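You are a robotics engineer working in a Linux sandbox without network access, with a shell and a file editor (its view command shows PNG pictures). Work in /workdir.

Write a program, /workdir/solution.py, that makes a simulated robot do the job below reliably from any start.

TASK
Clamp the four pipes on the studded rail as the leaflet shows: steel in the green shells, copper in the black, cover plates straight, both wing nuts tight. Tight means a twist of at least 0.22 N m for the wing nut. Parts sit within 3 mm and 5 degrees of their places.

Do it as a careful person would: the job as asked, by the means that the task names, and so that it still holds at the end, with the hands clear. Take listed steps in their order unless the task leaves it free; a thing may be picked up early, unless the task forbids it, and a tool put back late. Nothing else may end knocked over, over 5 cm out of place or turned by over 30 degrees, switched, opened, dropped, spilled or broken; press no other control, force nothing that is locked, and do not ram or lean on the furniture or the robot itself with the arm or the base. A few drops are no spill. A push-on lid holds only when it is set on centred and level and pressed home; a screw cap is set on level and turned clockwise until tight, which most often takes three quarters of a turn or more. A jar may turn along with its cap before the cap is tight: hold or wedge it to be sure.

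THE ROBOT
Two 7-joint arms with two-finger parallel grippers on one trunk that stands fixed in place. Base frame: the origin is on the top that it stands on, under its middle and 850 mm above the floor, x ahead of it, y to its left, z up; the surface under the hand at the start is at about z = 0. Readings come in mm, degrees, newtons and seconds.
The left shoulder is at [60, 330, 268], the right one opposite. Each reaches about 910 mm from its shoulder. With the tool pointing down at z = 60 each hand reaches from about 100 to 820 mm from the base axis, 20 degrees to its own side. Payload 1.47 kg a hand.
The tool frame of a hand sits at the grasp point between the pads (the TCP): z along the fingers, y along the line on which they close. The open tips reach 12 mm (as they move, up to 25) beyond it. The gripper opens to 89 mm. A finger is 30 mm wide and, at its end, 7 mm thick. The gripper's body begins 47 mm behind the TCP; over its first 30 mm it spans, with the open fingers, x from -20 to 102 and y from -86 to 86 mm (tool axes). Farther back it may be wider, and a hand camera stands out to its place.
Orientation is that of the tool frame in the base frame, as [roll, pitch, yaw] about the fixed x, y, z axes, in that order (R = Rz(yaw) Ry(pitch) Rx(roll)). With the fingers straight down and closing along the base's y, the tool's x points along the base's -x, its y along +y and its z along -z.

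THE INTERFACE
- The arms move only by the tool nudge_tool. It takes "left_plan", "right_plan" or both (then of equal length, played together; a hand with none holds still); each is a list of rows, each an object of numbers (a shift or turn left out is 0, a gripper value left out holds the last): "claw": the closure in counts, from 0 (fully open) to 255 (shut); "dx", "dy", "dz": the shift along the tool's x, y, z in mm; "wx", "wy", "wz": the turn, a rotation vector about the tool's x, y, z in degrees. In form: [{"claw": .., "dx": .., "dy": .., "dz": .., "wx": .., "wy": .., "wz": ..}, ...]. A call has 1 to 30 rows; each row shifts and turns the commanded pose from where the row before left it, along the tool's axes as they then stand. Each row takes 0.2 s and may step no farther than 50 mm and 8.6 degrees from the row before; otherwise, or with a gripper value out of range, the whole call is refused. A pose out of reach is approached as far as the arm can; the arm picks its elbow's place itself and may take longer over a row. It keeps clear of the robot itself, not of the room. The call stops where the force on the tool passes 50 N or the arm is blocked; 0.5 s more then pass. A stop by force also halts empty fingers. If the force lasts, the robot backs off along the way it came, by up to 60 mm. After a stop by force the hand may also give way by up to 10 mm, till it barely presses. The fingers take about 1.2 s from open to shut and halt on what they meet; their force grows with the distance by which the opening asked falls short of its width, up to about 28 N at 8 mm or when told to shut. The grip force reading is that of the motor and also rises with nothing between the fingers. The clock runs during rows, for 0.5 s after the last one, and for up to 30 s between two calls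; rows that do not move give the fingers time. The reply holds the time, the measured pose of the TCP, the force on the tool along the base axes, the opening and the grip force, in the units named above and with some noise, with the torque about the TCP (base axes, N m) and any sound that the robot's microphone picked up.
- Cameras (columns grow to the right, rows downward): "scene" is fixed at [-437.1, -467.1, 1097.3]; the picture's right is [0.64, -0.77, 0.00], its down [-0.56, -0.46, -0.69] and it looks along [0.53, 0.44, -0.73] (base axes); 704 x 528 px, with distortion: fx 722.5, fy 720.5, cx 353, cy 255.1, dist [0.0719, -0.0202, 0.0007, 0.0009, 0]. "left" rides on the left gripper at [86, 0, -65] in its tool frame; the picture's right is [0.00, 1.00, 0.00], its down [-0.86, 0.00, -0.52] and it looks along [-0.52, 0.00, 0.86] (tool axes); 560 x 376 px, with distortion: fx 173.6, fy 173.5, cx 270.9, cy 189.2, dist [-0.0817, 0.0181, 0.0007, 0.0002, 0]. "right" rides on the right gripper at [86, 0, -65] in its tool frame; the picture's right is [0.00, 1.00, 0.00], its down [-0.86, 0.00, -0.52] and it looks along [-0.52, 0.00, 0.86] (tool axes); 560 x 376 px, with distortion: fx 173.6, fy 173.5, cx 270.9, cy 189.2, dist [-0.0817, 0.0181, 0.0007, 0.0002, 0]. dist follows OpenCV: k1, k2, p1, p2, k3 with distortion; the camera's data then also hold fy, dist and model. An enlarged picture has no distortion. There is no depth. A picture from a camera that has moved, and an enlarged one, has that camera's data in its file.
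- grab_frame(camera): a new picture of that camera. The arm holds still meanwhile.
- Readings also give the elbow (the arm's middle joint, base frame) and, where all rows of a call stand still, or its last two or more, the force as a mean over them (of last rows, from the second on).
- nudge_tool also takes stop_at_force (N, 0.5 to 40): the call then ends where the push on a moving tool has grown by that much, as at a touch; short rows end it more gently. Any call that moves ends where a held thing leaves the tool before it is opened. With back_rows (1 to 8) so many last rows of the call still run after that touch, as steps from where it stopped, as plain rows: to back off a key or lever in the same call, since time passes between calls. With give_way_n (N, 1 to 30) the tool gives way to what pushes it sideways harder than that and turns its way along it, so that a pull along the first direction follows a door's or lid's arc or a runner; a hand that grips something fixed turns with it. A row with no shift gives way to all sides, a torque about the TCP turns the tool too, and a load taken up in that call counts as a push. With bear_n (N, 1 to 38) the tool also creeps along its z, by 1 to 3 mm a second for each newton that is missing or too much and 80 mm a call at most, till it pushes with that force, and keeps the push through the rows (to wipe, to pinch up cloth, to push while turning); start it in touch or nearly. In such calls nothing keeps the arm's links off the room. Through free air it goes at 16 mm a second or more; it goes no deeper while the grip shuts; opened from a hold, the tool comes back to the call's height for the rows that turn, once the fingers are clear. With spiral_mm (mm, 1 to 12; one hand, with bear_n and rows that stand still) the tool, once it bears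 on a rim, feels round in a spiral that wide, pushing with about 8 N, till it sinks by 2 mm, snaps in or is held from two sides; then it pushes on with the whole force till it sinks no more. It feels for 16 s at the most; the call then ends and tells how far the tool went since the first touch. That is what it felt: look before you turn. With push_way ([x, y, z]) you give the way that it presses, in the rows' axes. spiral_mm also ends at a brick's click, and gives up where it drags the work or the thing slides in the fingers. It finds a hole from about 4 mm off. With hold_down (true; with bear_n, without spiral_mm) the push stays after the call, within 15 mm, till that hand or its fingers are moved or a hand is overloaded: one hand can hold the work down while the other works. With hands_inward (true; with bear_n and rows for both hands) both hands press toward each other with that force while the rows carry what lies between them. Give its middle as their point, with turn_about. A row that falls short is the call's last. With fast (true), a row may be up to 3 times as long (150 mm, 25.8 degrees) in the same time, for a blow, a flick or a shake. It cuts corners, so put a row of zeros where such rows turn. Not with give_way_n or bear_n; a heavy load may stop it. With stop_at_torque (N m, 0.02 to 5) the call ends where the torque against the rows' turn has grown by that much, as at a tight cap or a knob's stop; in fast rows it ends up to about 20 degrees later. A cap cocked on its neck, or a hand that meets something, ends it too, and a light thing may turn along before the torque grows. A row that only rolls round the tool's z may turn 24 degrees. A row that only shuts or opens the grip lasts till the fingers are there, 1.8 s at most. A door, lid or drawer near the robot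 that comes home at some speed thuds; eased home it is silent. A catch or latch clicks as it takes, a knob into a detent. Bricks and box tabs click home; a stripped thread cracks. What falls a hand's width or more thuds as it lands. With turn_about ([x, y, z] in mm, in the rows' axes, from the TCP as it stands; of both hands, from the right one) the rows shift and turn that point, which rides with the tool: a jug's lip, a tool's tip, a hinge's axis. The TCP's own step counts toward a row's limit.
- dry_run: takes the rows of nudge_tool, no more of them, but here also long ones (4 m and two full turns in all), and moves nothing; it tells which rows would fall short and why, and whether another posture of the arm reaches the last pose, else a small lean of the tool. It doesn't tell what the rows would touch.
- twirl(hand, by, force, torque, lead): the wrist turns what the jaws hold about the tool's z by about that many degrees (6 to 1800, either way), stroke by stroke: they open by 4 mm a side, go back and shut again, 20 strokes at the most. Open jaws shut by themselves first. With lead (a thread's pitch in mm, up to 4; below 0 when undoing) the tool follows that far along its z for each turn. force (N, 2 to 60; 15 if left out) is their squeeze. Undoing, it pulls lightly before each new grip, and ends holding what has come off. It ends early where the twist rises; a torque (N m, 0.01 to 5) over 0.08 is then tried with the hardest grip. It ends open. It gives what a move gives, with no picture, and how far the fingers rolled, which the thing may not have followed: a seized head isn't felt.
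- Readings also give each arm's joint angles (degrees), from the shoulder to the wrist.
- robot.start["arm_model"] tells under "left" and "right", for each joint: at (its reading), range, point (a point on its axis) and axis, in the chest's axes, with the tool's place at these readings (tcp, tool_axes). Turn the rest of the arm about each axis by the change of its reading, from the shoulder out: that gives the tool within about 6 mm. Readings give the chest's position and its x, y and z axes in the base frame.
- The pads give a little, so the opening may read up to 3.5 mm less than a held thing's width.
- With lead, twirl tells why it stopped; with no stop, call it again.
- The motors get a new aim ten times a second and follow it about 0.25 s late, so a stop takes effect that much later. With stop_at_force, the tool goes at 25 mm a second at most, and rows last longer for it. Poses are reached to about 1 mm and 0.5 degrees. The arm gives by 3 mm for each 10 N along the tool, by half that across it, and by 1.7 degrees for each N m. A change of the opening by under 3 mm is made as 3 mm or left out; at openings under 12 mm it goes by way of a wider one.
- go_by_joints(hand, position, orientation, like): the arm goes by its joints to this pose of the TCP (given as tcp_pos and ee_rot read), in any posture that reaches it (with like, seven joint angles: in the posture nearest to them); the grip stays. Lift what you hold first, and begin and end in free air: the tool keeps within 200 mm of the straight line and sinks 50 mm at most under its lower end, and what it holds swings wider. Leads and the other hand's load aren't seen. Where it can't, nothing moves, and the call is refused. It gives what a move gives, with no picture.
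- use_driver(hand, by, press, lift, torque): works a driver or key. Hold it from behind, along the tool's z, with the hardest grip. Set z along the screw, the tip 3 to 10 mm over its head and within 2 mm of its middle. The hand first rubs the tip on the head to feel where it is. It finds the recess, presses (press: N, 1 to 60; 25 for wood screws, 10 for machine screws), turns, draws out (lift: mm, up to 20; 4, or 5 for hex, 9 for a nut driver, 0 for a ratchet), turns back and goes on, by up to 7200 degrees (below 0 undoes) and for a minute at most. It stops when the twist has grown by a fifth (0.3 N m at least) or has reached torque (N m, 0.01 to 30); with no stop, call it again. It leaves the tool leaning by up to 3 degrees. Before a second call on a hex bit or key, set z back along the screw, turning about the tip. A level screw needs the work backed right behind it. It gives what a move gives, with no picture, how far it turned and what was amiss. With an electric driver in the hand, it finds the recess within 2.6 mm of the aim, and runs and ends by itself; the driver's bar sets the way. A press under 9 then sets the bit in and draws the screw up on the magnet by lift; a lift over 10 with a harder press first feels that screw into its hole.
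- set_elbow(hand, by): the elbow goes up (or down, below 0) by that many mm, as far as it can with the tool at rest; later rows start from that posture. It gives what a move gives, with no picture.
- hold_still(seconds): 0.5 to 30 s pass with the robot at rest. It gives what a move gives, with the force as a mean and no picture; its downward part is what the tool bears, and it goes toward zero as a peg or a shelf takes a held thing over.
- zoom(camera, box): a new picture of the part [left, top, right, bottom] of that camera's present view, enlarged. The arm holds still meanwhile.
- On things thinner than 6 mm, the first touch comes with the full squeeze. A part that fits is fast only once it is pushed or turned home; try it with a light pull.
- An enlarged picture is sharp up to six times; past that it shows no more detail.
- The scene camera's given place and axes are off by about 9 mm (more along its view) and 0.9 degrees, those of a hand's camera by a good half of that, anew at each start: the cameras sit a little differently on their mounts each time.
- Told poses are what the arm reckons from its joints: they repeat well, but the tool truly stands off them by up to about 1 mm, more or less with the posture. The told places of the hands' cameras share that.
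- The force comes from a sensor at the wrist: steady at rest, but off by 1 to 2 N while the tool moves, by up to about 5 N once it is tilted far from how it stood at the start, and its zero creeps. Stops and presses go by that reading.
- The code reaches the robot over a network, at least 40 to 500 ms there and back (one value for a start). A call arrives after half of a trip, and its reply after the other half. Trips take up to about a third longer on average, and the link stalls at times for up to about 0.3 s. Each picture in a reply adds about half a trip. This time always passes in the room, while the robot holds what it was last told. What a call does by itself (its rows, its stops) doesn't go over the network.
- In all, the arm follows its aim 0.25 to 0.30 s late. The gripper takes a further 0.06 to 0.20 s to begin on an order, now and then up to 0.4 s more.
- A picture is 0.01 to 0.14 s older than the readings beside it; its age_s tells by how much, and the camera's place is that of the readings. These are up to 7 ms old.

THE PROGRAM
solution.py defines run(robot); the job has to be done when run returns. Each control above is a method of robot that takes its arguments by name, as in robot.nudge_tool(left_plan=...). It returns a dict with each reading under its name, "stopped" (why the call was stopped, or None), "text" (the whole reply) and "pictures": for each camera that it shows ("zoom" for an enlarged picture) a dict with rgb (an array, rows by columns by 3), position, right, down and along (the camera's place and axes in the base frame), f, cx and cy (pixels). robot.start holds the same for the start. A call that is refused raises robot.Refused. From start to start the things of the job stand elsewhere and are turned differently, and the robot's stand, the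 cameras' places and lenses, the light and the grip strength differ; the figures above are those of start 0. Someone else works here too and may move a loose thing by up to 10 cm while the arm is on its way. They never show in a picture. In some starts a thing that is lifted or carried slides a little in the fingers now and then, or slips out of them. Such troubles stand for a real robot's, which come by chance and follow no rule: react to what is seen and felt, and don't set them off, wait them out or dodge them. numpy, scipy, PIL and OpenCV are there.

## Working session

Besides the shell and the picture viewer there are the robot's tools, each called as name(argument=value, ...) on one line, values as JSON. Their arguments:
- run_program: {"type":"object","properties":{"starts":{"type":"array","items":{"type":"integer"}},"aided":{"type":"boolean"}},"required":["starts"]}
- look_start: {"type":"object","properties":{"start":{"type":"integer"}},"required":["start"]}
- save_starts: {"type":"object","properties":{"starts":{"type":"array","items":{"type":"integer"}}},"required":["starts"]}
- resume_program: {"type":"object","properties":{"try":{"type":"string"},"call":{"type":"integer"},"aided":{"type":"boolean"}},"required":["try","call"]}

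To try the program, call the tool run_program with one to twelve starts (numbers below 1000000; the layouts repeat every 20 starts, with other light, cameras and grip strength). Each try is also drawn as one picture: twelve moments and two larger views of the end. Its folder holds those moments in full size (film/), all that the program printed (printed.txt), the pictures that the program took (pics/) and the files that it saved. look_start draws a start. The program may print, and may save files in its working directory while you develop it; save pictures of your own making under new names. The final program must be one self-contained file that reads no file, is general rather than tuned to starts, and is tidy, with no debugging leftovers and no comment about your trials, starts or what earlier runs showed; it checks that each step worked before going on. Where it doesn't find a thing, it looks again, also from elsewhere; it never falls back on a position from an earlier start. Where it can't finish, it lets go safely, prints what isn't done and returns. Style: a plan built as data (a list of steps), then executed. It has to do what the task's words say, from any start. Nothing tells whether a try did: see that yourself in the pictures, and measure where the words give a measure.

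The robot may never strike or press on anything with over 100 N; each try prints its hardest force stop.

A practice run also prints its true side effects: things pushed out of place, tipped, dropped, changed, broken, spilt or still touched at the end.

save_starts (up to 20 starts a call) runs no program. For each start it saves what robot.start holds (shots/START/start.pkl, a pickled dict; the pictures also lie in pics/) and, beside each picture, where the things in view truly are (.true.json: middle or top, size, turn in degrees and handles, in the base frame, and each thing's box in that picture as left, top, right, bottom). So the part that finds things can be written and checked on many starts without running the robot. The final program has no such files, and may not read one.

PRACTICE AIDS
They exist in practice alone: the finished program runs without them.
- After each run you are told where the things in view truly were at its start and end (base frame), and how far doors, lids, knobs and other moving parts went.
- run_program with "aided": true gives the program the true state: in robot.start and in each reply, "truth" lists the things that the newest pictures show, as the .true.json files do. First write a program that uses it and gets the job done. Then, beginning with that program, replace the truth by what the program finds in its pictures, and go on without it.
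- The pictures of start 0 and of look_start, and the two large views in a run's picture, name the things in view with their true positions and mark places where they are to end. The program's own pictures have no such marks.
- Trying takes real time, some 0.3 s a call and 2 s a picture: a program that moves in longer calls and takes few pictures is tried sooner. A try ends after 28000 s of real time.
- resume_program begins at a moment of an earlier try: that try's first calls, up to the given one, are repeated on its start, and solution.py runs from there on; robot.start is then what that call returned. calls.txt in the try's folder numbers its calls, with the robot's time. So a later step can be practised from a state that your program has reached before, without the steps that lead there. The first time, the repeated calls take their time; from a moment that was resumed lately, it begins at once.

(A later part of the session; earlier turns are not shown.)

```bash
cd /workdir; cat src/e2_fit.py src/e3_find.py
```

```text
# ---------------------------------------------------------------- fitting shapes to pictures

@dataclass(eq=False)
class Fit:
    quality: float          # the evidence for each mm of edge that ought to show
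    evidence: float
    pose: np.ndarray


class Outline:
    """The edges of a shape that show in a view, when it has a pose (local) in the camera's frame."""

    def __init__(self, view, shape, local, solids=(), every=1):
        rays = unit(inverse(local)[:3, 3] - shape.points)
        first, second = (rays * shape.first).sum(1), (rays * shape.second).sum(1)
        chosen = np.flatnonzero((first * second < 0) | (shape.sharp & (first > 0) & (second > 0)))[::every]
        points, rays, ways = shape.points[chosen], rays[chosen], shape.ways[chosen]
        bulge, outward = unit(shape.first[chosen] + shape.second[chosen]), np.cross(ways, rays)
        weights = np.linalg.norm(outward, axis=1) * shape.spacing * every
        outward = unit(outward) * np.where((outward * bulge).sum(1) < 0, -1, 1)[:, None]
        march = rays[:, None] * np.geomspace(0.7, 2 * shape.half.max(), 14)[:, None]
        rim = (first * second < 0)[chosen] & ~shape.holds((points + 0.8 * outward)[:, None] - march).any(1)
        seen = apply(local, points)
        pixels = view.pixels(seen)
        along, out = (view.pixels(apply(local, points + 0.2 * way)) - pixels for way in (ways, outward))
        normals = unit(along[:, ::-1] * (1, -1))
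        normals *= np.where((normals * out).sum(1) < 0, -1, 1)[:, None]
        keep = ~shape.holds((points + 0.5 * bulge)[:, None] + march).any(1)
        self.length = weights[keep].sum()
        if solids:
            keep &= view.shows(pixels) & ~hidden_by(solids, view.camera[:3, 3], apply(view.camera, seen))
        self.view, self.points, self.pixels, self.normals = view, points[keep], pixels[keep], normals[keep]
        self.rim, self.weights, self.scales = rim[keep], weights[keep], view.focal / np.maximum(seen[keep, 2], 1)
        self.bins = np.round(np.arctan2(*self.normals.T[::-1]) * BINS / np.pi).astype(int) % BINS

    def contrast(self, colour, pixels, steps):
        """The likeness to a colour a step inside and a step outside the edge."""
        likeness = self.view.likeness(colour)
        return sample(likeness, pixels - steps), sample(likeness, pixels + steps)

    def matches(self, colour, reach):
        """For each point, the pixel within reach that is likeliest its edge, and how much that counts."""
        span = np.maximum(reach * self.scales, 2.0)
        steps = span[:, None] * np.linspace(-1, 1, int(np.clip(4 * span.max(), 9, 61)) | 1)
        line = self.pixels[:, None] + steps[..., None] * self.normals[:, None]
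        across, along = self.normals[:, None], self.normals[:, None, ::-1] * (1, -1)
        slope = sum(sample(self.view.tone, line + 0.7 * across + k * along) - sample(self.view.tone, line - 0.7 * across + k * along)
                    for k in (-1.5, 0, 1.5))
        strength = np.linalg.norm(slope, axis=2) / 4.2
        merit = np.sqrt(np.minimum(strength, 0.15)) * np.exp(-0.7 * (steps / span[:, None]) ** 2)
        if colour:
            inner, outer = self.contrast(colour, line, across * np.maximum(0.8 * self.scales, 2)[:, None, None])
            merit *= np.where(self.rim[:, None], 0.4 + 0.3 * inner + np.maximum(inner - outer, 0), 1)
        peaks = (strength[:, 1:-1] > strength[:, :-2]) & (strength[:, 1:-1] >= strength[:, 2:])
        rows, best = np.arange(len(steps)), np.argmax(merit[:, 1:-1] * peaks, 1) + 1
        before, peak, after = (strength[rows, best + k] for k in (-1, 0, 1))
        fine = np.clip(0.5 * (before - after) / np.minimum(before - 2 * peak + after, -1e-9), -0.5, 0.5)
        offsets = steps[rows, best] + fine * (steps[:, 1] - steps[:, 0])
        weights = self.weights * peaks.any(1) * np.clip((peak - 0.008) / 0.04, 0, 1)
        return self.pixels + offsets[:, None] * self.normals, weights

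    def evidence(self, colour):
        """How many mm of edge speak for the shape being there, less those that speak against it."""
        if not len(self.points):
            return 0.0
        steps = np.maximum(0.6 * self.scales, 1.0)[:, None, None] * np.linspace(-1, 1, 5)[:, None]
        line = np.clip(np.round(self.pixels[:, None] + steps * self.normals[:, None]), 0, self.view.size - 1).astype(int)
        merit = self.view.edges()[self.bins[:, None], line[..., 1], line[..., 0]].max(1) - 0.35
        if colour:
            inner, outer = self.contrast(colour, self.pixels, self.normals * np.maximum(1.2 * self.scales, 2)[:, None])
            merit += self.rim * (inner - 0.4 * outer - 0.6)
        return float(merit @ self.weights)


def adjust(sights, spread, reaches):
    """The parameters with which the shapes fit their views best.

    A sight is (view, shape, colour, solids, place); place turns the parameters into the shape's
    pose in the camera's frame. The spread tells how far from zero each parameter is likely to be.
    """
    spread = np.array(spread, float)
    values = np.zeros(len(spread))
    for reach in reaches:
        slopes, misfits, weights = [], [], []
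        for view, shape, colour, solids, place in sights:
            outline = Outline(view, shape, place(values), solids, every=1 + (reach > 2))
            if not len(outline.points):
                continue
            targets, weight = outline.matches(colour, reach)
            trials = np.array([place(values + step) for step in np.vstack([0 * values, 0.01 * np.diag(spread)])])
            across = ((view.pixels(apply(trials, outline.points)) - targets) * outline.normals).sum(2) / outline.scales
            slopes.append((across[1:] - across[0]).T / 0.01)
            misfits.append(across[0])
            weights.append(weight)
        if not slopes:
            break
        slopes, misfits, weights = np.vstack(slopes), np.concatenate(misfits), np.concatenate(weights)
        step, tolerance = np.zeros(len(spread)), max(reach / 3.5, 0.25)
        for _ in range(6):
            trust = weights / (1 + ((misfits + slopes @ step) / tolerance) ** 2) / tolerance ** 2 / 10
            step = -np.linalg.solve((slopes.T * trust) @ slopes + np.eye(len(spread)), (slopes.T * trust) @ misfits + values / spread)
        values = values + step * spread
    return values


def nudged(pose, six, axes=np.eye(4)):
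    """A pose shifted along, and turned about its own middle round, the given axes."""
    frame = axes.copy()
    frame[:3, 3] = pose[:3, 3]
    return frame @ twist(six) @ inverse(frame) @ pose


def refine(view, shape, colour, pose, spread, reaches, solids, axes=np.eye(4)):
    """The fit near a pose; the spread is along and round the given axes."""
    solids, back = [*solids, *view.fingers()], inverse(view.camera)
    pose = nudged(pose, adjust([(view, shape, colour, solids, lambda six: back @ nudged(pose, six, axes))], spread, reaches), axes)
    outline = Outline(view, shape, back @ pose, solids)
    evidence = outline.evidence(colour)
    return Fit(evidence / (max(outline.weights.sum(), 0.5 * outline.length) + 1), evidence, pose)


class Scanner:
    """A coarse map of a view, for sliding outlines over it."""

    def __init__(self, view, colour, scale, cell):
        self.view, self.shrink, self.cell = view, min(1.0, 1 / (scale * cell)), max(cell, 1 / scale)
        wide = np.ones((int(1.2 * cell * scale) * 2 + 1,) * 2, np.uint8)
        maps = [blur(cv2.dilate(edges, wide), 0.7 * cell * scale) - 0.4 for edges in view.edges()]
        maps += [view.likeness(colour) - 0.7, 0.1 - 0.4 * view.likeness(colour)] if colour else [0 * maps[0]] * 2
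        self.maps = np.array([cv2.resize(layer, None, fx=self.shrink, fy=self.shrink, interpolation=cv2.INTER_AREA) for layer in maps])
        self.windows = {}

    def slide(self, outline, radius):
        """The best merit of an outline within a radius (mm) of where it is, and the shift in pixels that has it."""
        reach = int(radius / self.cell) + 1
        if reach not in self.windows:
            padded = np.pad(self.maps, [(0, 0)] + [(2 * reach + 1,) * 2] * 2, constant_values=-0.03)
            self.windows[reach] = np.lib.stride_tricks.sliding_window_view(padded, (2 * reach + 1,) * 2, (1, 2))
        windows, rim = self.windows[reach], outline.rim
        steps = outline.normals[rim] * 1.8 * self.cell * outline.scales[rim, None]
        pixels = np.vstack([outline.pixels, outline.pixels[rim] - steps, outline.pixels[rim] + steps])
        layers = np.r_[outline.bins, np.repeat([BINS, BINS + 1], rim.sum())]
        weights = np.r_[outline.weights, outline.weights[rim], outline.weights[rim]].astype(np.float32)
        cells = np.clip(np.round((pixels + 0.5) * self.shrink - 0.5).astype(int) + reach + 1, 0, np.array(windows.shape[2:0:-1]) - 1)
        merits = np.tensordot(weights, windows[layers, cells[:, 1], cells[:, 0]], 1)
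        row, column = np.unravel_index(np.argmax(merits), merits.shape)
        return float(merits[row, column]), np.array([column - reach, row - reach]) / self.shrink

    def place(self, shape, pose, radius, every=3):
        """The best merit of a shape when it is slid level from a pose, and the pose that has it."""
        view = self.view
        merit, pixels = self.slide(Outline(view, shape, inverse(view.camera) @ pose, every=every), radius)
        return merit, shift(*view.point(view.where(pose[:3, 3]) + pixels, pose[2, 3]) - pose[:3, 3]) @ pose


# ---------------------------------------------------------------- finding pipes

CAPS = -109.0, 109.0        # where the coloured caps are along a pipe


def spread_out(*axes):
    """All combinations of steps along some axes, each given as its reach to both sides and its number of steps."""
    return np.array(list(itertools.product(*(np.linspace(-reach, reach, count) for reach, count in axes))))


def cap_merits(view, kind, poses, caps, solids):
    """How clearly these caps of a pipe show, for each of a stack of poses round the middle one."""
    tint, eye, pose = view.tone @ np.float32(kind.cap_tint), view.camera[:3, 3], poses[len(poses) // 2]
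    ring = np.array([(x, *point) for x in caps for point in arc(0, 0, kind.shape.half[1], count=73)])
    points, normals = apply(pose, ring), unit(ring * (0, 1, 1)) @ pose[:3, :3].T
    facing = (unit(eye - points) * normals).sum(1) > 0.25
    seen = facing & view.shows(view.where(points), 6) & ~hidden_by([*solids, *view.fingers()], eye, points)
    if seen.sum() < 10:
        return np.zeros(len(poses))
    inner, cap, outer = (sample(tint, view.where(apply(poses, ring[seen] * (1 + x / CAPS[1], 1, 1)))) for x in (-2.5, 0, 2.5))
    return (cap - 0.6 * inner - 0.4 * outer).sum(1) / max(seen.sum(), 0.5 * facing.sum())


def fit_pipe(view, kind, pose, solids, along, aside):
    """The fit of a pipe that may lie so far along and aside from a pose."""
    for fineness in (1, 0.25):
        moves = fineness * spread_out((along, 25), (aside, 13), (aside / 2, 7))
        trials = np.array([pose @ twist([x, y, 0, 0, 0, yaw]) for x, y, yaw in moves])
        merits = cap_merits(view, kind, trials, CAPS, solids)
        pose = trials[np.argmax(merits * (1 - moves ** 2 @ (0, 0.003, 0.015)))]
    return Fit(merits.max(), merits.max(), pose)


def likely_pipes(cell, view, kind):
    """Poses at which a view shows a long bar, lightest along its middle, that is not a known pipe; the clearest first."""
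    known = [part for part in cell.parts if part.kind.is_pipe and part.pose[2, 3] < SEAT]
    steps, flank, middle = np.arange(-340, 341, 2), round(kind.shape.half[1] / 3), view.point(view.size / 2, 30)
    grid = middle + np.dstack([*np.meshgrid(steps, steps), np.zeros((len(steps),) * 2)])
    pixels, found = view.where(grid), []
    shown = view.shows(pixels)
    shown[shown] = ~hidden_by(cell.screens(*known) + view.robot, view.camera[:3, 3], grid[shown])
    layers = np.dstack([sample(view.tone.mean(2), pixels), sample(view.likeness(kind.colour), pixels) * shown])
    for yaw in range(0, 180, 3):
        turned = cv2.warpAffine(layers, cv2.getRotationMatrix2D((len(steps) // 2,) * 2, yaw, 1), shown.shape)
        turned = cv2.blur(turned, (5, 1))
        flanks = np.array([np.roll(turned, side * flank, 0) for side in (1, -1)])
        signs = np.clip((turned[..., 0] - flanks[..., 0].max(0)) / 0.1, -1, 1) * np.minimum(2 * flanks[..., 1].min(0), 1)
        merits = cv2.blur(signs, (111, 1), borderType=cv2.BORDER_CONSTANT)
        found += [(line.max(), shift(*middle) @ turn(z=yaw) @ shift(steps[np.argmax(line)], y))
                  for y, line in zip(steps, merits) if line.max() > 0.35]
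    taken = [part.pose for part in known if part.kind is kind]
    for _, pose in sorted(found, key=lambda entry: -entry[0]):
        if all(np.abs(apply(inverse(other) @ pose, [(-50, 0, 0), (50, 0, 0)])[:, 1]).max() > 16 for other in taken):
            taken.append(pose)
            yield pose


def locate_cap(views, kind, pose, cap, reach, solids):
    """The fit of a pipe that is shifted, within a reach, until one of its caps shows as it does in both views."""
    sight = apply(pose, (cap, 0, 0)) - views[0].camera[:3, 3]
    moves = spread_out((reach, 49), (reach / 4, 9), (reach, 27)) @ np.array([pose[:3, 0], pose[:3, 1], sight / sight[2]])
    trials = np.tile(pose, (len(moves), 1, 1))
    trials[:, :3, 3] += moves
    merits = np.min([cap_merits(view, kind, trials, [cap], solids) for view in views], 0)
    return Fit(merits.max(), merits.max(), trials[np.argmax(merits)])


def view_caps(cell, hand, pose):
    """For each cap of a pipe, a view from where the hand is, and one from a step away, if possible along the pipe."""
    start, caps, eye = hand.aim, apply(pose, np.outer(CAPS, (1, 0, 0))), (hand.aim @ hand.camera)[:3, 3]
    ways = sorted((apply(turn(z=yaw), 90 * pose[:3, 0]) for yaw in (0, 180, 45, -45, 135, -135)),
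                  key=lambda way: np.linalg.norm(eye + way - pose[:3, 3]) - 2 * abs(way @ pose[:3, 0]))
    way = max(ways, key=lambda way: finger_room(cell.solids(), shift(*way)[None] @ start, [hand.gap])[0] > 25)
    first = [snap(hand, cap, 60) for cap in caps]
    hand.retreat(shift(*way) @ start)
    second = [snap(hand, cap, 60) for cap in caps]
    hand.retreat(start)
    return list(zip(first, second))


def locate_pipe(cell, hand, kind, pose):
    """The fit of a pipe near a pose, at any height and tilt: its clearer cap is located, and it is swung round that to suit the other."""
    sights, solids = dict(zip(CAPS, view_caps(cell, hand, pose))), cell.screens()
    for reach in (40, 8):
        fits = {cap: locate_cap(views, kind, pose, cap, reach, solids) for cap, views in sights.items()}
        other, cap = sorted(fits, key=lambda cap: fits[cap].quality)
        turns = spread_out((reach / 2, 81), (reach / 8, 21))
        trials = np.array([fits[cap].pose @ shift(cap) @ turn(y=pitch, z=yaw) @ shift(-cap) for pitch, yaw in turns])
        merits = sum(cap_merits(view, kind, trials, [other], solids) for view in sights[other])
        pose = trials[np.argmax(merits - turns ** 2 @ (0.001, 0.01))]
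    return Fit(fits[cap].quality, fits[cap].evidence, pose)


# ---------------------------------------------------------------- finding parts

def laid(kind, pose, height):
    """A pose raised or lowered until the part's lowest point is at a height."""
    return shift(z=height - apply(pose, kind.shape.corners)[:, 2].min()) @ pose


def seated(cell, kind, pose, eye, flat=False):
    """A pose slid along the line of sight until the part touches what is under it; if flat, what is under its middle."""
    way = (pose[:3, 3] - eye) / (eye[2] - pose[2, 3])
    steps = np.arange(-30, 40, 0.2)[:, None, None] * way
    points = apply(pose, kind.shape.points[::3]) + steps
    touching = (points[..., 2] <= cell.ground(pose[:3, 3] + steps if flat else points) + 0.1).any(1)
    return shift(*steps[np.argmax(touching), 0]) @ pose


def lying_poses(cell, kind, point, margin):
    """The poses in which a part may lie at a point: flat on something, or leaning over the board's edge."""
    bases = [(np.eye(4), float(cell.ground(point)))]
    local = apply(inverse(cell.board @ BOARD[0]), point)[:2]
    for axis, beyond in enumerate(np.abs(local) - BOARD[1][:2]):
        if -margin < beyond < kind.shape.half[0]:
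            edge = np.cross(UP, cell.board[:3, axis] * np.sign(local[axis]))
            bases += [(twist([0, 0, 0, *edge * tilt]), 0.0) for tilt in (14, 28)]
    for rest, (tilt, height) in itertools.product(kind.rests, bases):
        for yaw in np.arange(0, 180 if abs(rest[2, 2]) > 0.99 else 360, kind.yaw_step):
            yield laid(kind, shift(*point) @ tilt @ turn(z=yaw) @ rest, height)


def fit_part(view, kind, pose, solids, spread, reaches, axes=np.eye(4)):
    return refine(view, kind.shape, kind.colour, pose, spread, reaches, solids, axes)


def polish(cell, view, kind, pose, solids):
    """The best fit of a lying part near a pose; it lies flat unless a tilt fits clearly better."""
    eye = view.camera[:3, 3]
    free = fit_part(view, kind, seated(cell, kind, pose, eye), solids, [4, 4, 0.01, 7, 7, 7], [4, 3, 2, 1.5])
    free = fit_part(view, kind, seated(cell, kind, free.pose, eye), solids, [3, 3, 0.01, 5, 5, 5], [2, 1.2, 0.8])
    ups = [(rest @ twin)[2, :3] for rest in kind.rests for twin in kind.twins]
    up = min(ups, key=lambda up: angle(up, free.pose[2, :3]))
    if (tilt := angle(up, free.pose[2, :3])) > 16:
        return free
    level = seated(cell, kind, free.pose @ aligning(up, free.pose[2, :3]), eye, flat=True)
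    flat = fit_part(view, kind, level, solids, [3, 3, 0.01, 0.01, 0.01, 4], [2.5, 1.5, 1, 0.8])
    return flat if flat.quality > free.quality - 0.07 * (tilt < 7) else free


def level_wings(cell, pose):
    """A nut's pose with its wings as level as the ground lets them be: it rolls at the least touch."""
    ups = [(rest @ twin)[2, :3] for rest in NUT.rests for twin in NUT.twins if rest[2, 0] == 0]
    level = pose @ aligning(min(ups, key=lambda up: angle(up, pose[2, :3])), pose[2, :3])
    height = cell.ground(pose[:3, 3] + [(*edge, 0) for edge in arc(0, 0, 4)]).max()
    for roll in sorted(range(-36, 37, 3), key=abs):
        trial = laid(NUT, level @ turn(z=roll), height)
        points = apply(trial, NUT.shape.points)
        if (points[:, 2] > cell.ground(points) - 0.5).all():
            return trial
    return pose


def on_top(cell, view, kind, pose, solids, without):
    """For a part that would be partly inside others at a pose, the fit that has it lying on them; else None."""
    others = [part for part in cell.parts if part is not without and part.pose[2, 3] < SEAT]
    ways = np.arange(40)[:, None] * unit(view.camera[:3, 3] - pose[:3, 3])
    points = apply(pose, kind.shape.filling) + ways[:, None]
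    clear = distance_to_boxes(points, [solid for part in others for solid in part.solids()]).min(1) > -1.5
    if clear[0] or any(np.linalg.norm(pose[:3, 3] + ways - part.pose[:3, 3], axis=1).min() < 12 for part in others):
        return None
    pose = shift(*ways[np.argmax(clear)]) @ pose
    pose = fit_part(view, kind, pose, solids, [4, 4, 4, 7, 7, 7], [4, 3, 2, 1.5]).pose
    return fit_part(view, kind, pose, solids, [3, 3, 3, 5, 5, 5], [2, 1.2, 0.8])


def identify(cell, view, kind, point, radius, guess=None, without=None):
    """The best fit of a part within a radius of a point: of a pipe as high as guessed, of others in any way that they may lie."""
    solids = in_the_way(view, cell.screens(without) + moved(cell.board, [LEAFLET_RIM]), point, radius + kind.shape.half[0])
    if kind.is_pipe:
        return fit_pipe(view, kind, fit_pipe(view, kind, guess, solids, radius + 2, 8).pose, solids, 6, 4)
    scanner = Scanner(view, kind.colour, view.scale(point), kind.grain)
    trials = sorted((scanner.place(kind.shape, pose, radius) for pose in lying_poses(cell, kind, point, radius)), key=lambda trial: -trial[0])
    poses = [guess] * (guess is not None) + [pose for _, pose in trials[:kind.trials]]
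    fits = [polish(cell, view, kind, pose, solids) for pose in poses]
    raised = [top for fit in fits if (top := on_top(cell, view, kind, fit.pose, solids, without)) and top.quality > 1.5 * kind.least]
    fit = max(fits + raised, key=lambda fit: fit.evidence)
    return Fit(fit.quality, fit.evidence, level_wings(cell, fit.pose)) if kind is NUT and fit not in raised else fit


def signs_of(view, kind, size):
    """For each pixel, how much it looks like a piece of a part of this kind and size."""
    span = size * view.scale(view.point(view.size / 2, 20))
    edges = np.sort([blur(layer, 0.35 * span) for layer in view.edges()], 0)
    if kind is NUT:
        return blur(cv2.dilate(view.likeness(kind.colour), np.ones((9, 9))), 0.2 * span) * edges[:4].mean(0) / 0.25
    return view.likeness(kind.colour) * np.minimum(edges[-3] / 0.04, 1)


def likely_points(cell, view, kind):
    """Points at which a view may show a part that is not yet known, the likeliest first."""
    step, size = 3, min(kind.shape.half[0], 40)
    xs, ys = np.meshgrid(np.arange(-300, 320, step), np.arange(-620, 560, step), indexing='ij')
    grid = apply(cell.board, np.c_[xs.ravel(), ys.ravel(), np.full(xs.size, 20)])
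    pixels = view.where(grid).reshape(*xs.shape, 2)
    signs = sample(signs_of(view, kind, size), pixels) * view.shows(pixels)
    while True:
        lit = np.flatnonzero(signs > 0.02)
        hiding = [(pose, half + 5) for pose, half in cell.screens() + view.robot]
        signs.flat[lit[hidden_by(hiding, view.camera[:3, 3], grid[lit])]] = 0
        heap = blur(signs, 0.45 * size / step)
        if heap.max() < 0.12:
            return
        point = grid[np.argmax(heap)]
        signs[np.linalg.norm(grid - point, axis=1).reshape(xs.shape) < size] = 0
        yield point


def likely_fits(cell, view, kind):
    """Close fits at the places where a view may show a part that is not yet known."""
    hand, size = view.hand, kind.shape.half[0]
    if kind.is_pipe:
        wide = snap(hand, view.point(view.size / 2, 30), 300)
        yield from (locate_pipe(cell, hand, kind, pose) for pose in likely_pipes(cell, wide, kind))
        return
    for point in likely_points(cell, view, kind):
        fit = identify(cell, snap(hand, point, 1.5 * size + 6), kind, point, 0.5 * size + 6)
        if 0.5 < fit.quality / kind.least < 1.8:        # perhaps only a piece of the part was met
            fit = identify(cell, snap(hand, fit.pose[:3, 3], 2 * size + 6), kind, fit.pose[:3, 3], size + 6, fit.pose)
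        yield fit


def admit(cell, kind, fit):
    """Adds the part that a fit shows, if the fit is good and the part a new one."""
    if fit.quality > kind.least and distance_to_boxes(fit.pose[None, :3, 3], cell.screens())[0] > min(kind.shape.half.min() - 2, 6):
        cell.parts.append(Part(kind, fit.pose))
        return True
    return False


def discover(cell, view, kind):
    """Adds the parts that a view shows, at their places on the board or elsewhere."""
    for home in (cell.board @ shift(*place) for place in kind.homes):
        point = home[:3, 3]
        if view.shows(view.where(point), 30) and distance_to_boxes(point[None], cell.screens())[0] > 3:
            fit = identify(cell, snap(view.hand, point, kind.shape.half[0] + 8), kind, point, 8, home)
            _, aside, _, _, _, yaw = untwist(inverse(home) @ fit.pose)
            if not kind.is_pipe or abs(aside) + abs(yaw) < 4:       # else the pipe rides on its slot's lips
                admit(cell, kind, fit)
    failures, fits = 0, likely_fits(cell, view, kind)
    while failures < 3 and cell.count(kind) < kind.count and (fit := next(fits, None)):
        failures += not admit(cell, kind, fit)


def survey(cell, kinds, near=None):
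    """Looks over the bench, from one side and then from another, until all parts of these kinds are known."""
    spots = list(apply(cell.board, SPOTS))
    if near is not None:
        spots = [near, near] + sorted(spots, key=lambda spot: np.linalg.norm(spot - near))
    for spot in spots * 2:
        missing, key = [kind for kind in kinds if cell.count(kind) < kind.count], tuple(np.round(spot / 20))
        if not missing:
            break
        if hand := go_to_see(cell, spot, 310, (14, 4, 26), unlike=cell.eyes.get(key)):
            view = snap(hand, spot, 190)
            cell.eyes[key] = view.camera[:3, 3]
            for kind in missing:
                discover(cell, view, kind)
```

```bash
cd /workdir; cat src/f_choose.py src/e4_setup.py
```

```text
# ---------------------------------------------------------------- choosing a grip

EASY_REACH = (380, -150)        # round here an arm can come at a part from any side


@dataclass
class Carry:
    """One way to take a part and put it somewhere."""
    hand: Hand
    grip: Grip
    opening: float
    goal: np.ndarray
    final: bool
    taking: np.ndarray      # the arm's postures at both ends
    setting: np.ndarray


def finger_room(solids, tools, gaps, backs=(0,)):
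    """How far the gripper stays from the solids at each tool pose, at these openings and distances back."""
    return room_for(solids, tools, np.vstack([gripper_balls(gap) - (0, 0, back, 0) for gap in gaps for back in backs]))


def room_for(solids, tools, balls):
    centres = apply(tools, balls[:, :3])
    middle = centres.mean((0, 1))
    reach = np.linalg.norm(centres - middle, axis=2).max() + 50
    near = [solid for solid in solids if distance_to_boxes(middle[None], [solid])[0] < reach]
    return (distance_to_boxes(centres, near) - balls[:, 3]).min(1)


def openings(width):
    return min(width + 16, WIDE_OPEN), min(width + 8, WIDE_OPEN)


def failures(part, grip):
    """How often a grip like this one has failed on the part."""
    return sum(other.width == grip.width and apart(other.pose, grip.pose)[1] < 20 for other in part.shunned)


def usable_grips(cell, part):
    """The grips that leave room round the fingers where the part lies, as (cost, grip, opening)."""
    solids, found = cell.solids(part), []
    grips = [grip for grip in part.kind.grips if (part.pose @ grip.pose)[2, 2] < -0.45 and failures(part, grip) < 2
             and (grip.up is None or angle(grip.up, part.pose[2, :3]) < 10)]
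    for width in {grip.width for grip in grips}:
        group = [grip for grip in grips if grip.width == width]
        tools = part.pose @ np.array([grip.pose for grip in group])
        shut = finger_room(solids, tools, [width])
        group, tools, shut = [grip for grip, room in zip(group, shut) if room > 0.5], tools[shut > 0.5], shut[shut > 0.5]
        for extra, opening in enumerate(openings(width) if group else ()):
            rooms = np.minimum(shut, finger_room(solids, tools, [opening], (0, 10, 20)))
            found += [(grip.cost + 0.3 * extra + 1.5 / (room + 0.5) + 1 + tool[2, 2] + 1.5 * failures(part, grip), grip, opening)
                      for grip, tool, room in zip(group, tools, rooms) if room > 0.5]
    return sorted(found, key=lambda entry: entry[0])


def way_in(tool):
    """The poses through which the tool takes a part."""
    return [tool @ shift(z=-HOVER), tool @ shift(z=-HOVER / 2), tool, shift(z=LIFT) @ tool]


def headroom(kind, pose):
    """The height above a pose from which a part is let down, or to which it is lifted."""
    return max(STUD_TIP + 12 - (pose[2, 3] - kind.shape.half[2]), LIFT) if pose[2, 3] > SEAT else LIFT


def way_down(kind, goal, grip_pose):
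    """The poses through which the tool sets a part down and leaves it; on its stud a nut is also turned."""
    tool, drop = goal @ grip_pose, headroom(kind, goal)
    turning = [tool @ turn(z=yaw) for yaw in (45, 90, 135, 185)] if kind is NUT and goal[2, 3] > SEAT else []
    return [shift(z=drop) @ tool, shift(z=drop / 2) @ tool, shift(z=1.5 + kind.overreach) @ tool, tool @ shift(z=-30), *turning]


def easiest_pair(taking, setting):
    """The effort of a carry and its postures at both ends; a short way counts most, since the load may slip on it."""
    pairs = [(a + b + np.linalg.norm((first - last) * JOINT_WEIGHTS), first, last) for a, first in taking for b, last in setting]
    return min(pairs, key=lambda pair: pair[0])


def choose_carry(cell, part, usable, goals, final):
    """The best of the usable grips that also serves at one of the goals, or None."""
    solids, goals = cell.solids(part), np.array(goals)
    best, least, tried, trials = None, np.inf, set(), 0
    for cost, grip, opening in usable:
        if cost > least or trials > 60:
            break
        tools = goals @ grip.pose
        lean = 1 + tools[:, 2, 2]
        rooms = np.zeros(len(goals))
        steep = lean < (0.15 if final else 0.6)
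        if steep.any():
            raised = shift(z=0.8 + part.kind.overreach) @ tools[steep]
            rooms[steep] = finger_room(solids, raised, [grip.width, openings(grip.width)[1]])
        costs = cost + 1.5 / (np.maximum(rooms, 0) + 1) + (15 if final else 1) * lean
        for hand in cell.hands:
            heading = hand.side, *np.round(grip.pose[:3, 1:3].ravel(), 1)
            choices = [i for i in np.argsort(costs) if rooms[i] > 0.5 and costs[i] < least and (heading, i) not in tried]
            if not choices or heading in tried:
                continue
            trials += 1
            taking = hand.postures(way_in(part.pose @ grip.pose), gripper_balls(opening))
            if not taking:
                tried.add(heading)
            for i in choices[:8] if taking else ():
                tried.add((heading, i))
                setting = hand.postures(way_down(part.kind, goals[i], grip.pose), gripper_balls(grip.width), without=part)
                if not setting:
                    continue
                effort, first, last = easiest_pair(taking, setting)
                total = costs[i] + max(effort - 290, 0) / 200 + 0.3 * (hand.side == 'left')
                if total < least:
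                    best, least = Carry(hand, grip, opening, goals[i], final, first, last), total
    return best


def room_round(cell, part, points):
    """How much room the gripper would have round a part at each of these points, which lie on one level."""
    others = [(pose, half) for pose, half in cell.solids(part) if pose[2, 3] + half[2] > points[0, 2] + 1]
    return np.minimum(distance_to_boxes(points + 6 * UP, others), distance_to_boxes(points + 70 * UP, others) - 40)


def handiness(cell, part, points):
    return np.minimum(room_round(cell, part, points), 75) - 0.12 * np.linalg.norm(points[:, :2] - EASY_REACH, axis=1)


def free_spots(cell, part, count=3):
    """Places on the board with room all round, where a part can be put down to be taken anew."""
    grid = apply(cell.board, list(itertools.product(range(-60, 250, 15), range(-385, 385, 15), [BOARD_TOP])))
    merit = np.where(room_round(cell, part, grid) > part.kind.shape.half[0] + 8, handiness(cell, part, grid), -np.inf)
    spots = []
    while len(spots) < count and np.isfinite(merit.max()):
        spots.append(grid[np.argmax(merit)])
        merit[np.linalg.norm(grid - spots[-1], axis=1) < 70] = -np.inf
    return spots


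def overturn(pose, goals):
    """By how much a part has to be tipped to stand as at one of its goals."""
    return min(angle(pose[2, :3], goal[2, :3]) for goal in goals)


def plan_carry(cell, part, goals):
    """A carry to one of the goals, or else to a free spot where the part lies better."""
    kind = part.kind
    usable = usable_grips(cell, part)
    if carry := choose_carry(cell, part, [entry for entry in usable if entry[1].final], goals, True):
        return carry
    rests = [rest @ twin for rest in kind.rests for twin in kind.twins[:2] if abs(rest[2, 0]) < 0.01]
    upright, on_side, flipped = ([rest for rest in rests if abs(overturn(rest, goals) - tipped) < 1] for tipped in (0, 90, 180))
    rocking = [turn(x=tilt) @ upright[0] for tilt in (26, -26)]       # it falls upright from these
    stages = [(upright[:1], usable), (rocking, usable), (on_side, usable), (flipped[:1], usable)]
    if kind is NUT and overturn(part.pose, goals) > 45:
        stages = [(rocking, [entry for entry in usable if entry[1].up is not None and entry[1].cost < 1]), (on_side, usable)]
    spots = free_spots(cell, part)
    for rests, grips in stages:
        stops = [laid(kind, shift(*spot) @ turn(z=yaw) @ rest, BOARD_TOP) for spot in spots for rest in rests for yaw in range(0, 360, 45)]
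        if stops and (carry := choose_carry(cell, part, grips, stops, False)):
            return carry
    return None


# ---------------------------------------------------------------- raking a part out of a tight place

@dataclass
class Poker:
    """What a part is pushed with: the shut fingers, or a pipe that a hand has taken."""
    hands: list
    balls: np.ndarray
    end: np.ndarray         # its end in the tool's frame, with z pointing away from the hand
    half: np.ndarray        # half the sizes of that end
    hover: float
    pipe: Part = None
    fetch: Carry = None


@dataclass
class Rake:
    """One way to push a part over the bench."""
    poker: Poker
    hand: Hand
    start: np.ndarray       # the tool's pose behind the part
    way: np.ndarray
    posture: np.ndarray = None

    def pose(self, share=0.0, back=0.0):
        """The tool's pose after a share of the way, drawn back by a distance."""
        return shift(*share * self.way) @ self.start @ shift(*-back * self.poker.end[:3, 2])

    def poses(self):
        hover = self.poker.hover
        return [self.pose(*stage) for stage in ((0, hover), (0, hover / 2), (0, 0), (0.33, 0), (0.67, 0), (1, 0), (1, hover / 2))]


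def pokers(cell, part):
    """The fingers first, and then pipes for the places that are too narrow for them."""
    yield Poker(cell.hands, gripper_balls(0), shift(z=finger_reach(0)), np.array([16, 6.7]), HOVER)
    pipes = [other for other in cell.parts if other is not part and other.kind.is_pipe and other.pose[2, 3] < SEAT]
    for pipe, side in itertools.product(sorted(pipes, key=lambda pipe: (pipe.kind is STEEL, pipe.pose[1, 3]))[:1], (1, -1)):
        usable = [entry for entry in usable_grips(cell, pipe) if side * inverse(entry[1].pose)[0, 3] > 25]
        if fetch := choose_carry(cell, pipe, usable, [pipe.pose], False):
            held, outward = inverse(fetch.grip.pose), -np.sign(fetch.grip.pose[0, 3])
            balls = np.vstack([gripper_balls(fetch.grip.width), np.c_[apply(held, pipe.kind.balls[:, :3]), pipe.kind.balls[:, 3]]])
            end = held @ shift(outward * pipe.kind.shape.half[0]) @ turn(y=90 * outward)
            yield Poker([fetch.hand], balls, end, pipe.kind.shape.half[1:], 2 * HOVER, pipe, fetch)


def slides_freely(part, way, solids, leeway):
    """Whether a shift takes a part no nearer to the solids than it is, or keeps clear of them."""
    outline = apply(part.pose, part.kind.shape.points[::7])
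    distances = distance_to_boxes(outline + np.linspace(0, way, 15)[:, None], solids)
    return distances.min() > min(distances[0].min(), 3) - leeway


def handy_ways(cell, part):
    """The shifts that slide a part to a handier place, the best first."""
    start = np.r_[part.pose[:2, 3], cell.ground(part.pose[:3, 3])]
    ways = np.array([(*way, 0) for length in (30, 60, 120) for way in arc(0, 0, length)]) @ cell.board[:3, :3].T
    gains = handiness(cell, part, start + ways) - handiness(cell, part, start[None]) - 0.05 * np.linalg.norm(ways, axis=1)
    others = [(pose, half) for pose, half in cell.solids(part) if pose[2, 3] + half[2] > start[2] + 1]
    for gain, way in sorted(zip(gains, ways), key=lambda pair: -pair[0]):
        stays_level = (cell.ground(start + way + [(*edge, 0) for edge in arc(0, 0, 15)]) <= start[2]).all()
        if gain > 0 and stays_level and slides_freely(part, way, others, 0.5):
            yield way


def could_be_taken(cell, part, way):
    """Whether a part could be taken after a shift."""
    pose, part.pose = part.pose, shift(*way) @ part.pose
    carry = choose_carry(cell, part, usable_grips(cell, part), [part.pose], False)
    part.pose = pose
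    return carry is not None


def lengthwise_ways(cell, pipe):
    """The shifts along its axis that bring a pipe's middle out from between its neighbours, the shortest first."""
    for length, side in itertools.product(range(30, 151, 15), (1, -1)):
        axis = side * unit(pipe.pose[:3, 0] * (1, 1, 0))
        if slides_freely(pipe, length * axis, cell.screens(pipe), 5) and could_be_taken(cell, pipe, (length - 12) * axis):
            yield length * axis


def free_ways(cell, part):
    """The shifts that are worth trying on a part; a pipe on the rack goes only lengthwise."""
    ways = list(itertools.islice(lengthwise_ways(cell, part), 6)) if part.kind.is_pipe else []
    if not part.kind.is_pipe or cell.ground(apply(part.pose, part.kind.shape.points)).max() <= BOARD_TOP:
        ways += itertools.islice(handy_ways(cell, part), 30)
    failed = [way for point, way in cell.pushes if np.linalg.norm(point - part.pose[:3, 3]) < 8]
    return [way for way in ways if sum(angle(way, other) < 35 for other in failed) < 2]


def poses_behind(cell, part, poker, way, stances):
    """For each stance (yaw, two leans, and a place by the part), the tool's pose with the poker's end let down
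    until it all but touches the part or the bench, the room that a push from there has, and its merit."""
    shape, ahead = part.kind.shape, unit(way)
    aside, points = np.cross(UP, ahead), apply(part.pose, np.vstack([shape.points[::3], shape.filling]))
    ends = np.tile(shift(*part.pose[:3, 3]), (len(stances), 1, 1))
    ends[:, :3, :3] = (Rotation.from_rotvec(stances[:, :1] * UP, degrees=True).as_matrix() @ DOWN[:3, :3]
                       @ Rotation.from_rotvec(stances[:, 1:4] * (1, 1, 0), degrees=True).as_matrix())
    ends[:, :3, 3] += stances[:, 3:] @ (-ahead, aside)
    local = (points - ends[:, None, :3, 3]) @ ends[:, :3, :3]
    under = (np.abs(local[..., :2]) < poker.half + 1.5).all(2)
    floor = part.pose[2, 3] + 2 if part.kind.is_pipe else cell.ground(part.pose[:3, 3])      # a pipe is met above the rack's lips
    height = part.pose[2, 3] - floor - np.abs(ends[:, 2, :2]) @ poker.half
    depths = np.minimum(np.where(under, local[..., 2], 99).min(1) - 1.5, (2 - height) / ends[:, 2, 2])
    ends[:, :3, 3] += depths[:, None] * ends[:, :3, 2]
    local -= 8 * (ahead @ ends[:, :3, :3])[:, None]
    bites = np.minimum((poker.half - np.abs(local[..., :2])).min(2), depths[:, None] - local[..., 2])
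    off_centre = np.abs((bites > 0) @ ((points - part.pose[:3, 3]) @ aside)) / ((bites > 0).sum(1) + 1e-6)
    rake, solids = Rake(poker, None, ends @ inverse(poker.end), way), cell.solids(part)
    shaft = poker.balls[apply(inverse(poker.end), poker.balls[:, :3])[:, 2] < -12]
    rooms = np.min([bites.max(1) - 1.5, *[room_for(part.solids(), rake.pose(back=back), shaft) for back in (0, 15, 35)],
                    *[room_for(solids, pose, poker.balls) for pose in [rake.pose(back=15), *rake.poses()]]], 0)
    flatness = np.abs(ends[:, :3, 1] @ ahead)
    return rake.start, rooms, 3 * np.minimum(rooms, 6 if part.kind.is_pipe else 1.9) + bites.max(1) / 2 + flatness - 2 * ends[:, 2, 2] - off_centre / 4


def best_poses_behind(cell, part, poker, way):
    """The poses from which a push has room, the best first, found by trying stances at random and improving the best."""
    size = part.kind.shape.half[0]
    width = min(np.abs(part.kind.shape.corners @ part.pose[:3, :3].T @ np.cross(UP, unit(way))).max() + 16, size)
    stances, found = cell.random.uniform((-180, -55, -55, -size, -width), (180, 55, 55, size + 30, width), (800, 5)), []
    for need in (-25, -12, -6, -3, -1.5, 1):
        tools, rooms, merits = poses_behind(cell, part, poker, way, stances)
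        found += zip(merits[rooms > 1], tools[rooms > 1])
        if rooms.max() < need:
            break
        stances = np.repeat(stances[np.argsort(-merits)[:30]], 10, 0)
        stances += cell.random.normal(0, (6, 4, 4, 2, 3), stances.shape)
    chosen = []
    for _, tool in sorted(found, key=lambda entry: -entry[0]):
        if len(chosen) < 10 and all(apart(tool, other)[1] > 15 for other in chosen):
            chosen.append(tool)
    return chosen


def plan_rake(cell, part):
    """A push that leaves a part where it is easier to take, or None."""
    ways = free_ways(cell, part)
    for poker in pokers(cell, part):
        for way in ways:
            for tool, hand in itertools.product(best_poses_behind(cell, part, poker, way), poker.hands):
                rake = Rake(poker, hand, tool, way)
                if postures := hand.postures(rake.poses(), poker.balls, without=part):
                    rake.posture = postures[0][1]
                    return rake
    return None


# ---------------------------------------------------------------- finding the board and the rail

CLEAR_HEIGHT = 400.0        # at this height the fingers are above all that stands on the bench


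def fit_camera(views, camera):
    """The camera's place on the tool, near a guess, from which the fingers would show as they do."""
    shapes = [finger_shape(view.gap) for view in views]
    for spread, reaches in (([6, 6, 8, 0.01, 0.01, 0.01], [9, 6, 4, 2.5, 1.5, 1]), ([3, 3, 3, 0.6, 0.6, 0.6], [1.5, 1, 0.7, 0.7])):
        sights = [(view, shape, 'black', [], lambda six: inverse(camera @ twist(six))) for view, shape in zip(views, shapes)]
        camera = camera @ twist(adjust(sights, spread, reaches))
    outlines = [Outline(view, shape, inverse(camera)) for view, shape in zip(views, shapes)]
    evidence = sum(outline.evidence('black') for outline in outlines)
    return Fit(evidence / (sum(outline.weights.sum() for outline in outlines) + 1), evidence, camera)


def calibrate(hand):
    """Finds how a hand's camera sits on its mount; where the fingers show poorly, against another background."""
    guesses = [CAMERA] + [CAMERA @ shift(x, y, z) for x, y in arc(0, 0, 8, count=7) for z in (-7, 7)]
    fits = []
    for yaw in (None, 180, 0):
        if yaw is not None:
            hand.travel([shift(320, hand.chain.points[0, 1] / 2, CLEAR_HEIGHT) @ turn(z=yaw) @ DOWN])
        views = []
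        for gap in (30, WIDE_OPEN):
            hand.open(gap)
            corners = itertools.product((16, -16), (hand.gap / 2 + 10, -hand.gap / 2 - 10), (finger_reach(hand.gap), -12))
            views.append(snap(hand, apply(hand.pose, list(corners)), 14))
        fits += [fit_camera(views, guess) for guess in guesses]
        best = max(fits, key=lambda fit: fit.quality)
        if best.quality > 0.45:
            break
    if best.quality < 0.2:
        raise Trouble(f'the {hand.side} camera does not show its fingers')
    hand.camera = best.pose


def match_board(view):
    """The board's pose at which its outline best parts grey from wood, and how many mm of it do."""
    step, low, high = 4, np.array([-300, -1000]), np.array([900, 1100])
    xs, ys = np.meshgrid(*map(np.arange, low, high, (step, step)), indexing='ij')
    pixels = view.where(np.dstack([xs, ys, np.full(xs.shape, BOARD_TOP / 2)]))
    wood = (sample(view.likeness('wood'), pixels) - 0.5) * view.shows(pixels)
    across, along = np.meshgrid(*[np.arange(-150, 151) * step] * 2, indexing='ij')
    matches = []
    for yaw in np.arange(-24, 25, 1.5):
        local = apply(inverse(turn(z=yaw) @ BOARD[0]), np.dstack([across, along, 0 * along]))
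        beyond = (np.abs(local[..., :2]) - BOARD[1][:2]).max(-1)
        merits = cv2.filter2D(wood, -1, np.sign(beyond) * (np.abs(beyond) < 16), borderType=cv2.BORDER_CONSTANT)
        best = np.argmax(merits)
        matches.append((merits.flat[best] * step * step / 16, shift(xs.flat[best], ys.flat[best]) @ turn(z=yaw)))
    return max(matches, key=lambda match: match[0])


def find_board(cell):
    hand = cell.hands[0]
    for y in (0, -150, 150):
        hand.travel([shift(310, y, CLEAR_HEIGHT) @ turn(z=180) @ DOWN])
        view = snap(hand, (250, y, 0), 700)
        length, board = match_board(view)
        if length > 600:
            cell.board = cell.rail = board
            spread = [5, 5, 0.01, 0.01, 0.01, 1.25]
            cell.board = cell.rail = refine(view, BOARD_SHAPE, 'steel', board, spread, [10, 6, 4, 3], cell.screens()).pose
            return
    raise Trouble('the board was not found')


def fit_rail(cell, views, rail, spread, reaches):
    """The fit of the rail and the shells on it, near a pose."""
    placed = [part for part in cell.parts if part.placed]
    pieces = [(RAIL, None, shift(z=SEAT), None)] + [(part.kind.shape, part.kind.colour, inverse(cell.rail) @ part.pose, part)
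                                                    for part in placed if part.kind in (GREEN, BLACK)]
    others = {piece[3]: [solid for part in cell.parts if part is not piece[3] and part.pose[2, 3] > SEAT for solid in part.solids()]
              for piece in pieces}
    sights = [(view, shape, colour, moved(rail @ inverse(cell.rail), others[part]) + view.fingers(),
               lambda six, seen=inverse(view.camera) @ rail, place=place: seen @ twist(six) @ place)
              for view in views for shape, colour, place, part in pieces]
    six = adjust(sights, spread, reaches)
    outlines = [(Outline(view, shape, place(six), solids), colour) for view, shape, colour, solids, place in sights]
    evidence = sum(outline.evidence(colour) for outline, colour in outlines)
    return Fit(evidence / (sum(outline.weights.sum() for outline, _ in outlines) + 50), evidence, rail @ twist(six))


def view_rail(cell, hand, height, margin):
    """Views of the rail from above each stud, from two sides that are as far apart as the arm allows."""
    views, corners = [], apply(cell.rail, [(x, y, SEAT) for x in (-50, 50) for y in (-100, 100)])
    for y, yaws in ((-STUD_Y, (180, 0, 90, -90)), (STUD_Y, (0, 180, -90, 90))):
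        tools = [cell.rail @ shift(0, y, height) @ turn(z=yaw) @ DOWN for yaw in yaws]
        for tool in itertools.islice((tool for tool in tools if hand.postures([tool], hand.body(), margin=15)), 2):
            with contextlib.suppress(Trouble):
                hand.travel([tool])
                views.append(snap(hand, corners, margin))
    return views


def straighten_camera(hand, views, rail):
    """Turns a hand's camera about the finger tips until its views agree on where the bare rail is."""
    def camera(values):
        return shift(z=22) @ turn(*values[6:]) @ shift(z=-22) @ hand.camera

    sights = [(view, RAIL, None, view.fingers(),
               lambda values, tool=view.tool: inverse(tool @ camera(values)) @ rail @ twist(values[:6]) @ shift(z=SEAT)) for view in views]
    hand.camera = camera(adjust(sights, [2, 2, 0.1, 0.01, 0.01, 1, 0.7, 0.7, 0.7], [4, 3, 2, 1.5, 1, 0.7]))


def measure_rail(cell, hand):
    """The rail's pose as one arm finds it."""
    hand.open(WIDE_OPEN)
    for radius, yaws, height in ((25, 6, 255), (120, 40, 330)):
        if len(views := view_rail(cell, hand, height, radius)) < 2:
            continue
        top = cell.rail @ shift(z=SEAT)
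        scanner = Scanner(views[0], None, views[0].scale(top[:3, 3]), 1.2)
        _, top = max((scanner.place(RAIL, top @ turn(z=yaw), radius) for yaw in np.arange(-yaws, yaws + 1, 1.5)), key=lambda trial: trial[0])
        fit = max((fit_rail(cell, views, guess, [3, 3, 2, 0.01, 0.01, 1.5], [4, 3, 2, 1.5, 1, 1, 0.7])
                   for guess in (top @ shift(z=-SEAT), cell.rail)), key=lambda fit: fit.evidence)
        if fit.quality > 0.1:
            if not any(part.placed for part in cell.parts):
                straighten_camera(hand, views, shift(z=-fit.pose[2, 3]) @ fit.pose)
                fit = fit_rail(cell, views, fit.pose, [2, 2, 2, 0.01, 0.01, 1], [3, 2, 1.5, 1, 0.7])
            return shift(z=-fit.pose[2, 3]) @ fit.pose
    raise Trouble('the rail was not found')


def find_rail(cell, hand):
    """Measures the rail anew, and takes what is on it along."""
    rail = inverse(hand.bias) @ measure_rail(cell, hand)
    for part in cell.parts:
        if part.pose[2, 3] > SEAT:
            part.pose = rail @ inverse(cell.rail) @ part.pose
    cell.rail = rail


def get_ready(cell):
    """Finds the board, the rail and the parts."""
    for hand in cell.hands:
        hand.retreat(shift(z=max(CLEAR_HEIGHT - hand.aim[2, 3], 0)) @ hand.aim)
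    for hand in cell.hands:
        calibrate(hand)
    find_board(cell)
    right, left = cell.hands
    find_rail(cell, right)
    distance, degrees = apart(cell.board, cell.rail)
    if distance < 25 and degrees < 4:       # the rail stands on its mark then, and shows best where the board is
        cell.board = cell.rail
    with contextlib.suppress(Trouble):
        left.bias = measure_rail(cell, left) @ inverse(cell.rail)
    survey(cell, [PLATE, GREEN, BLACK, NUT])
    survey(cell, [COPPER, STEEL], apply(cell.board, STEEL.homes[1]))
```

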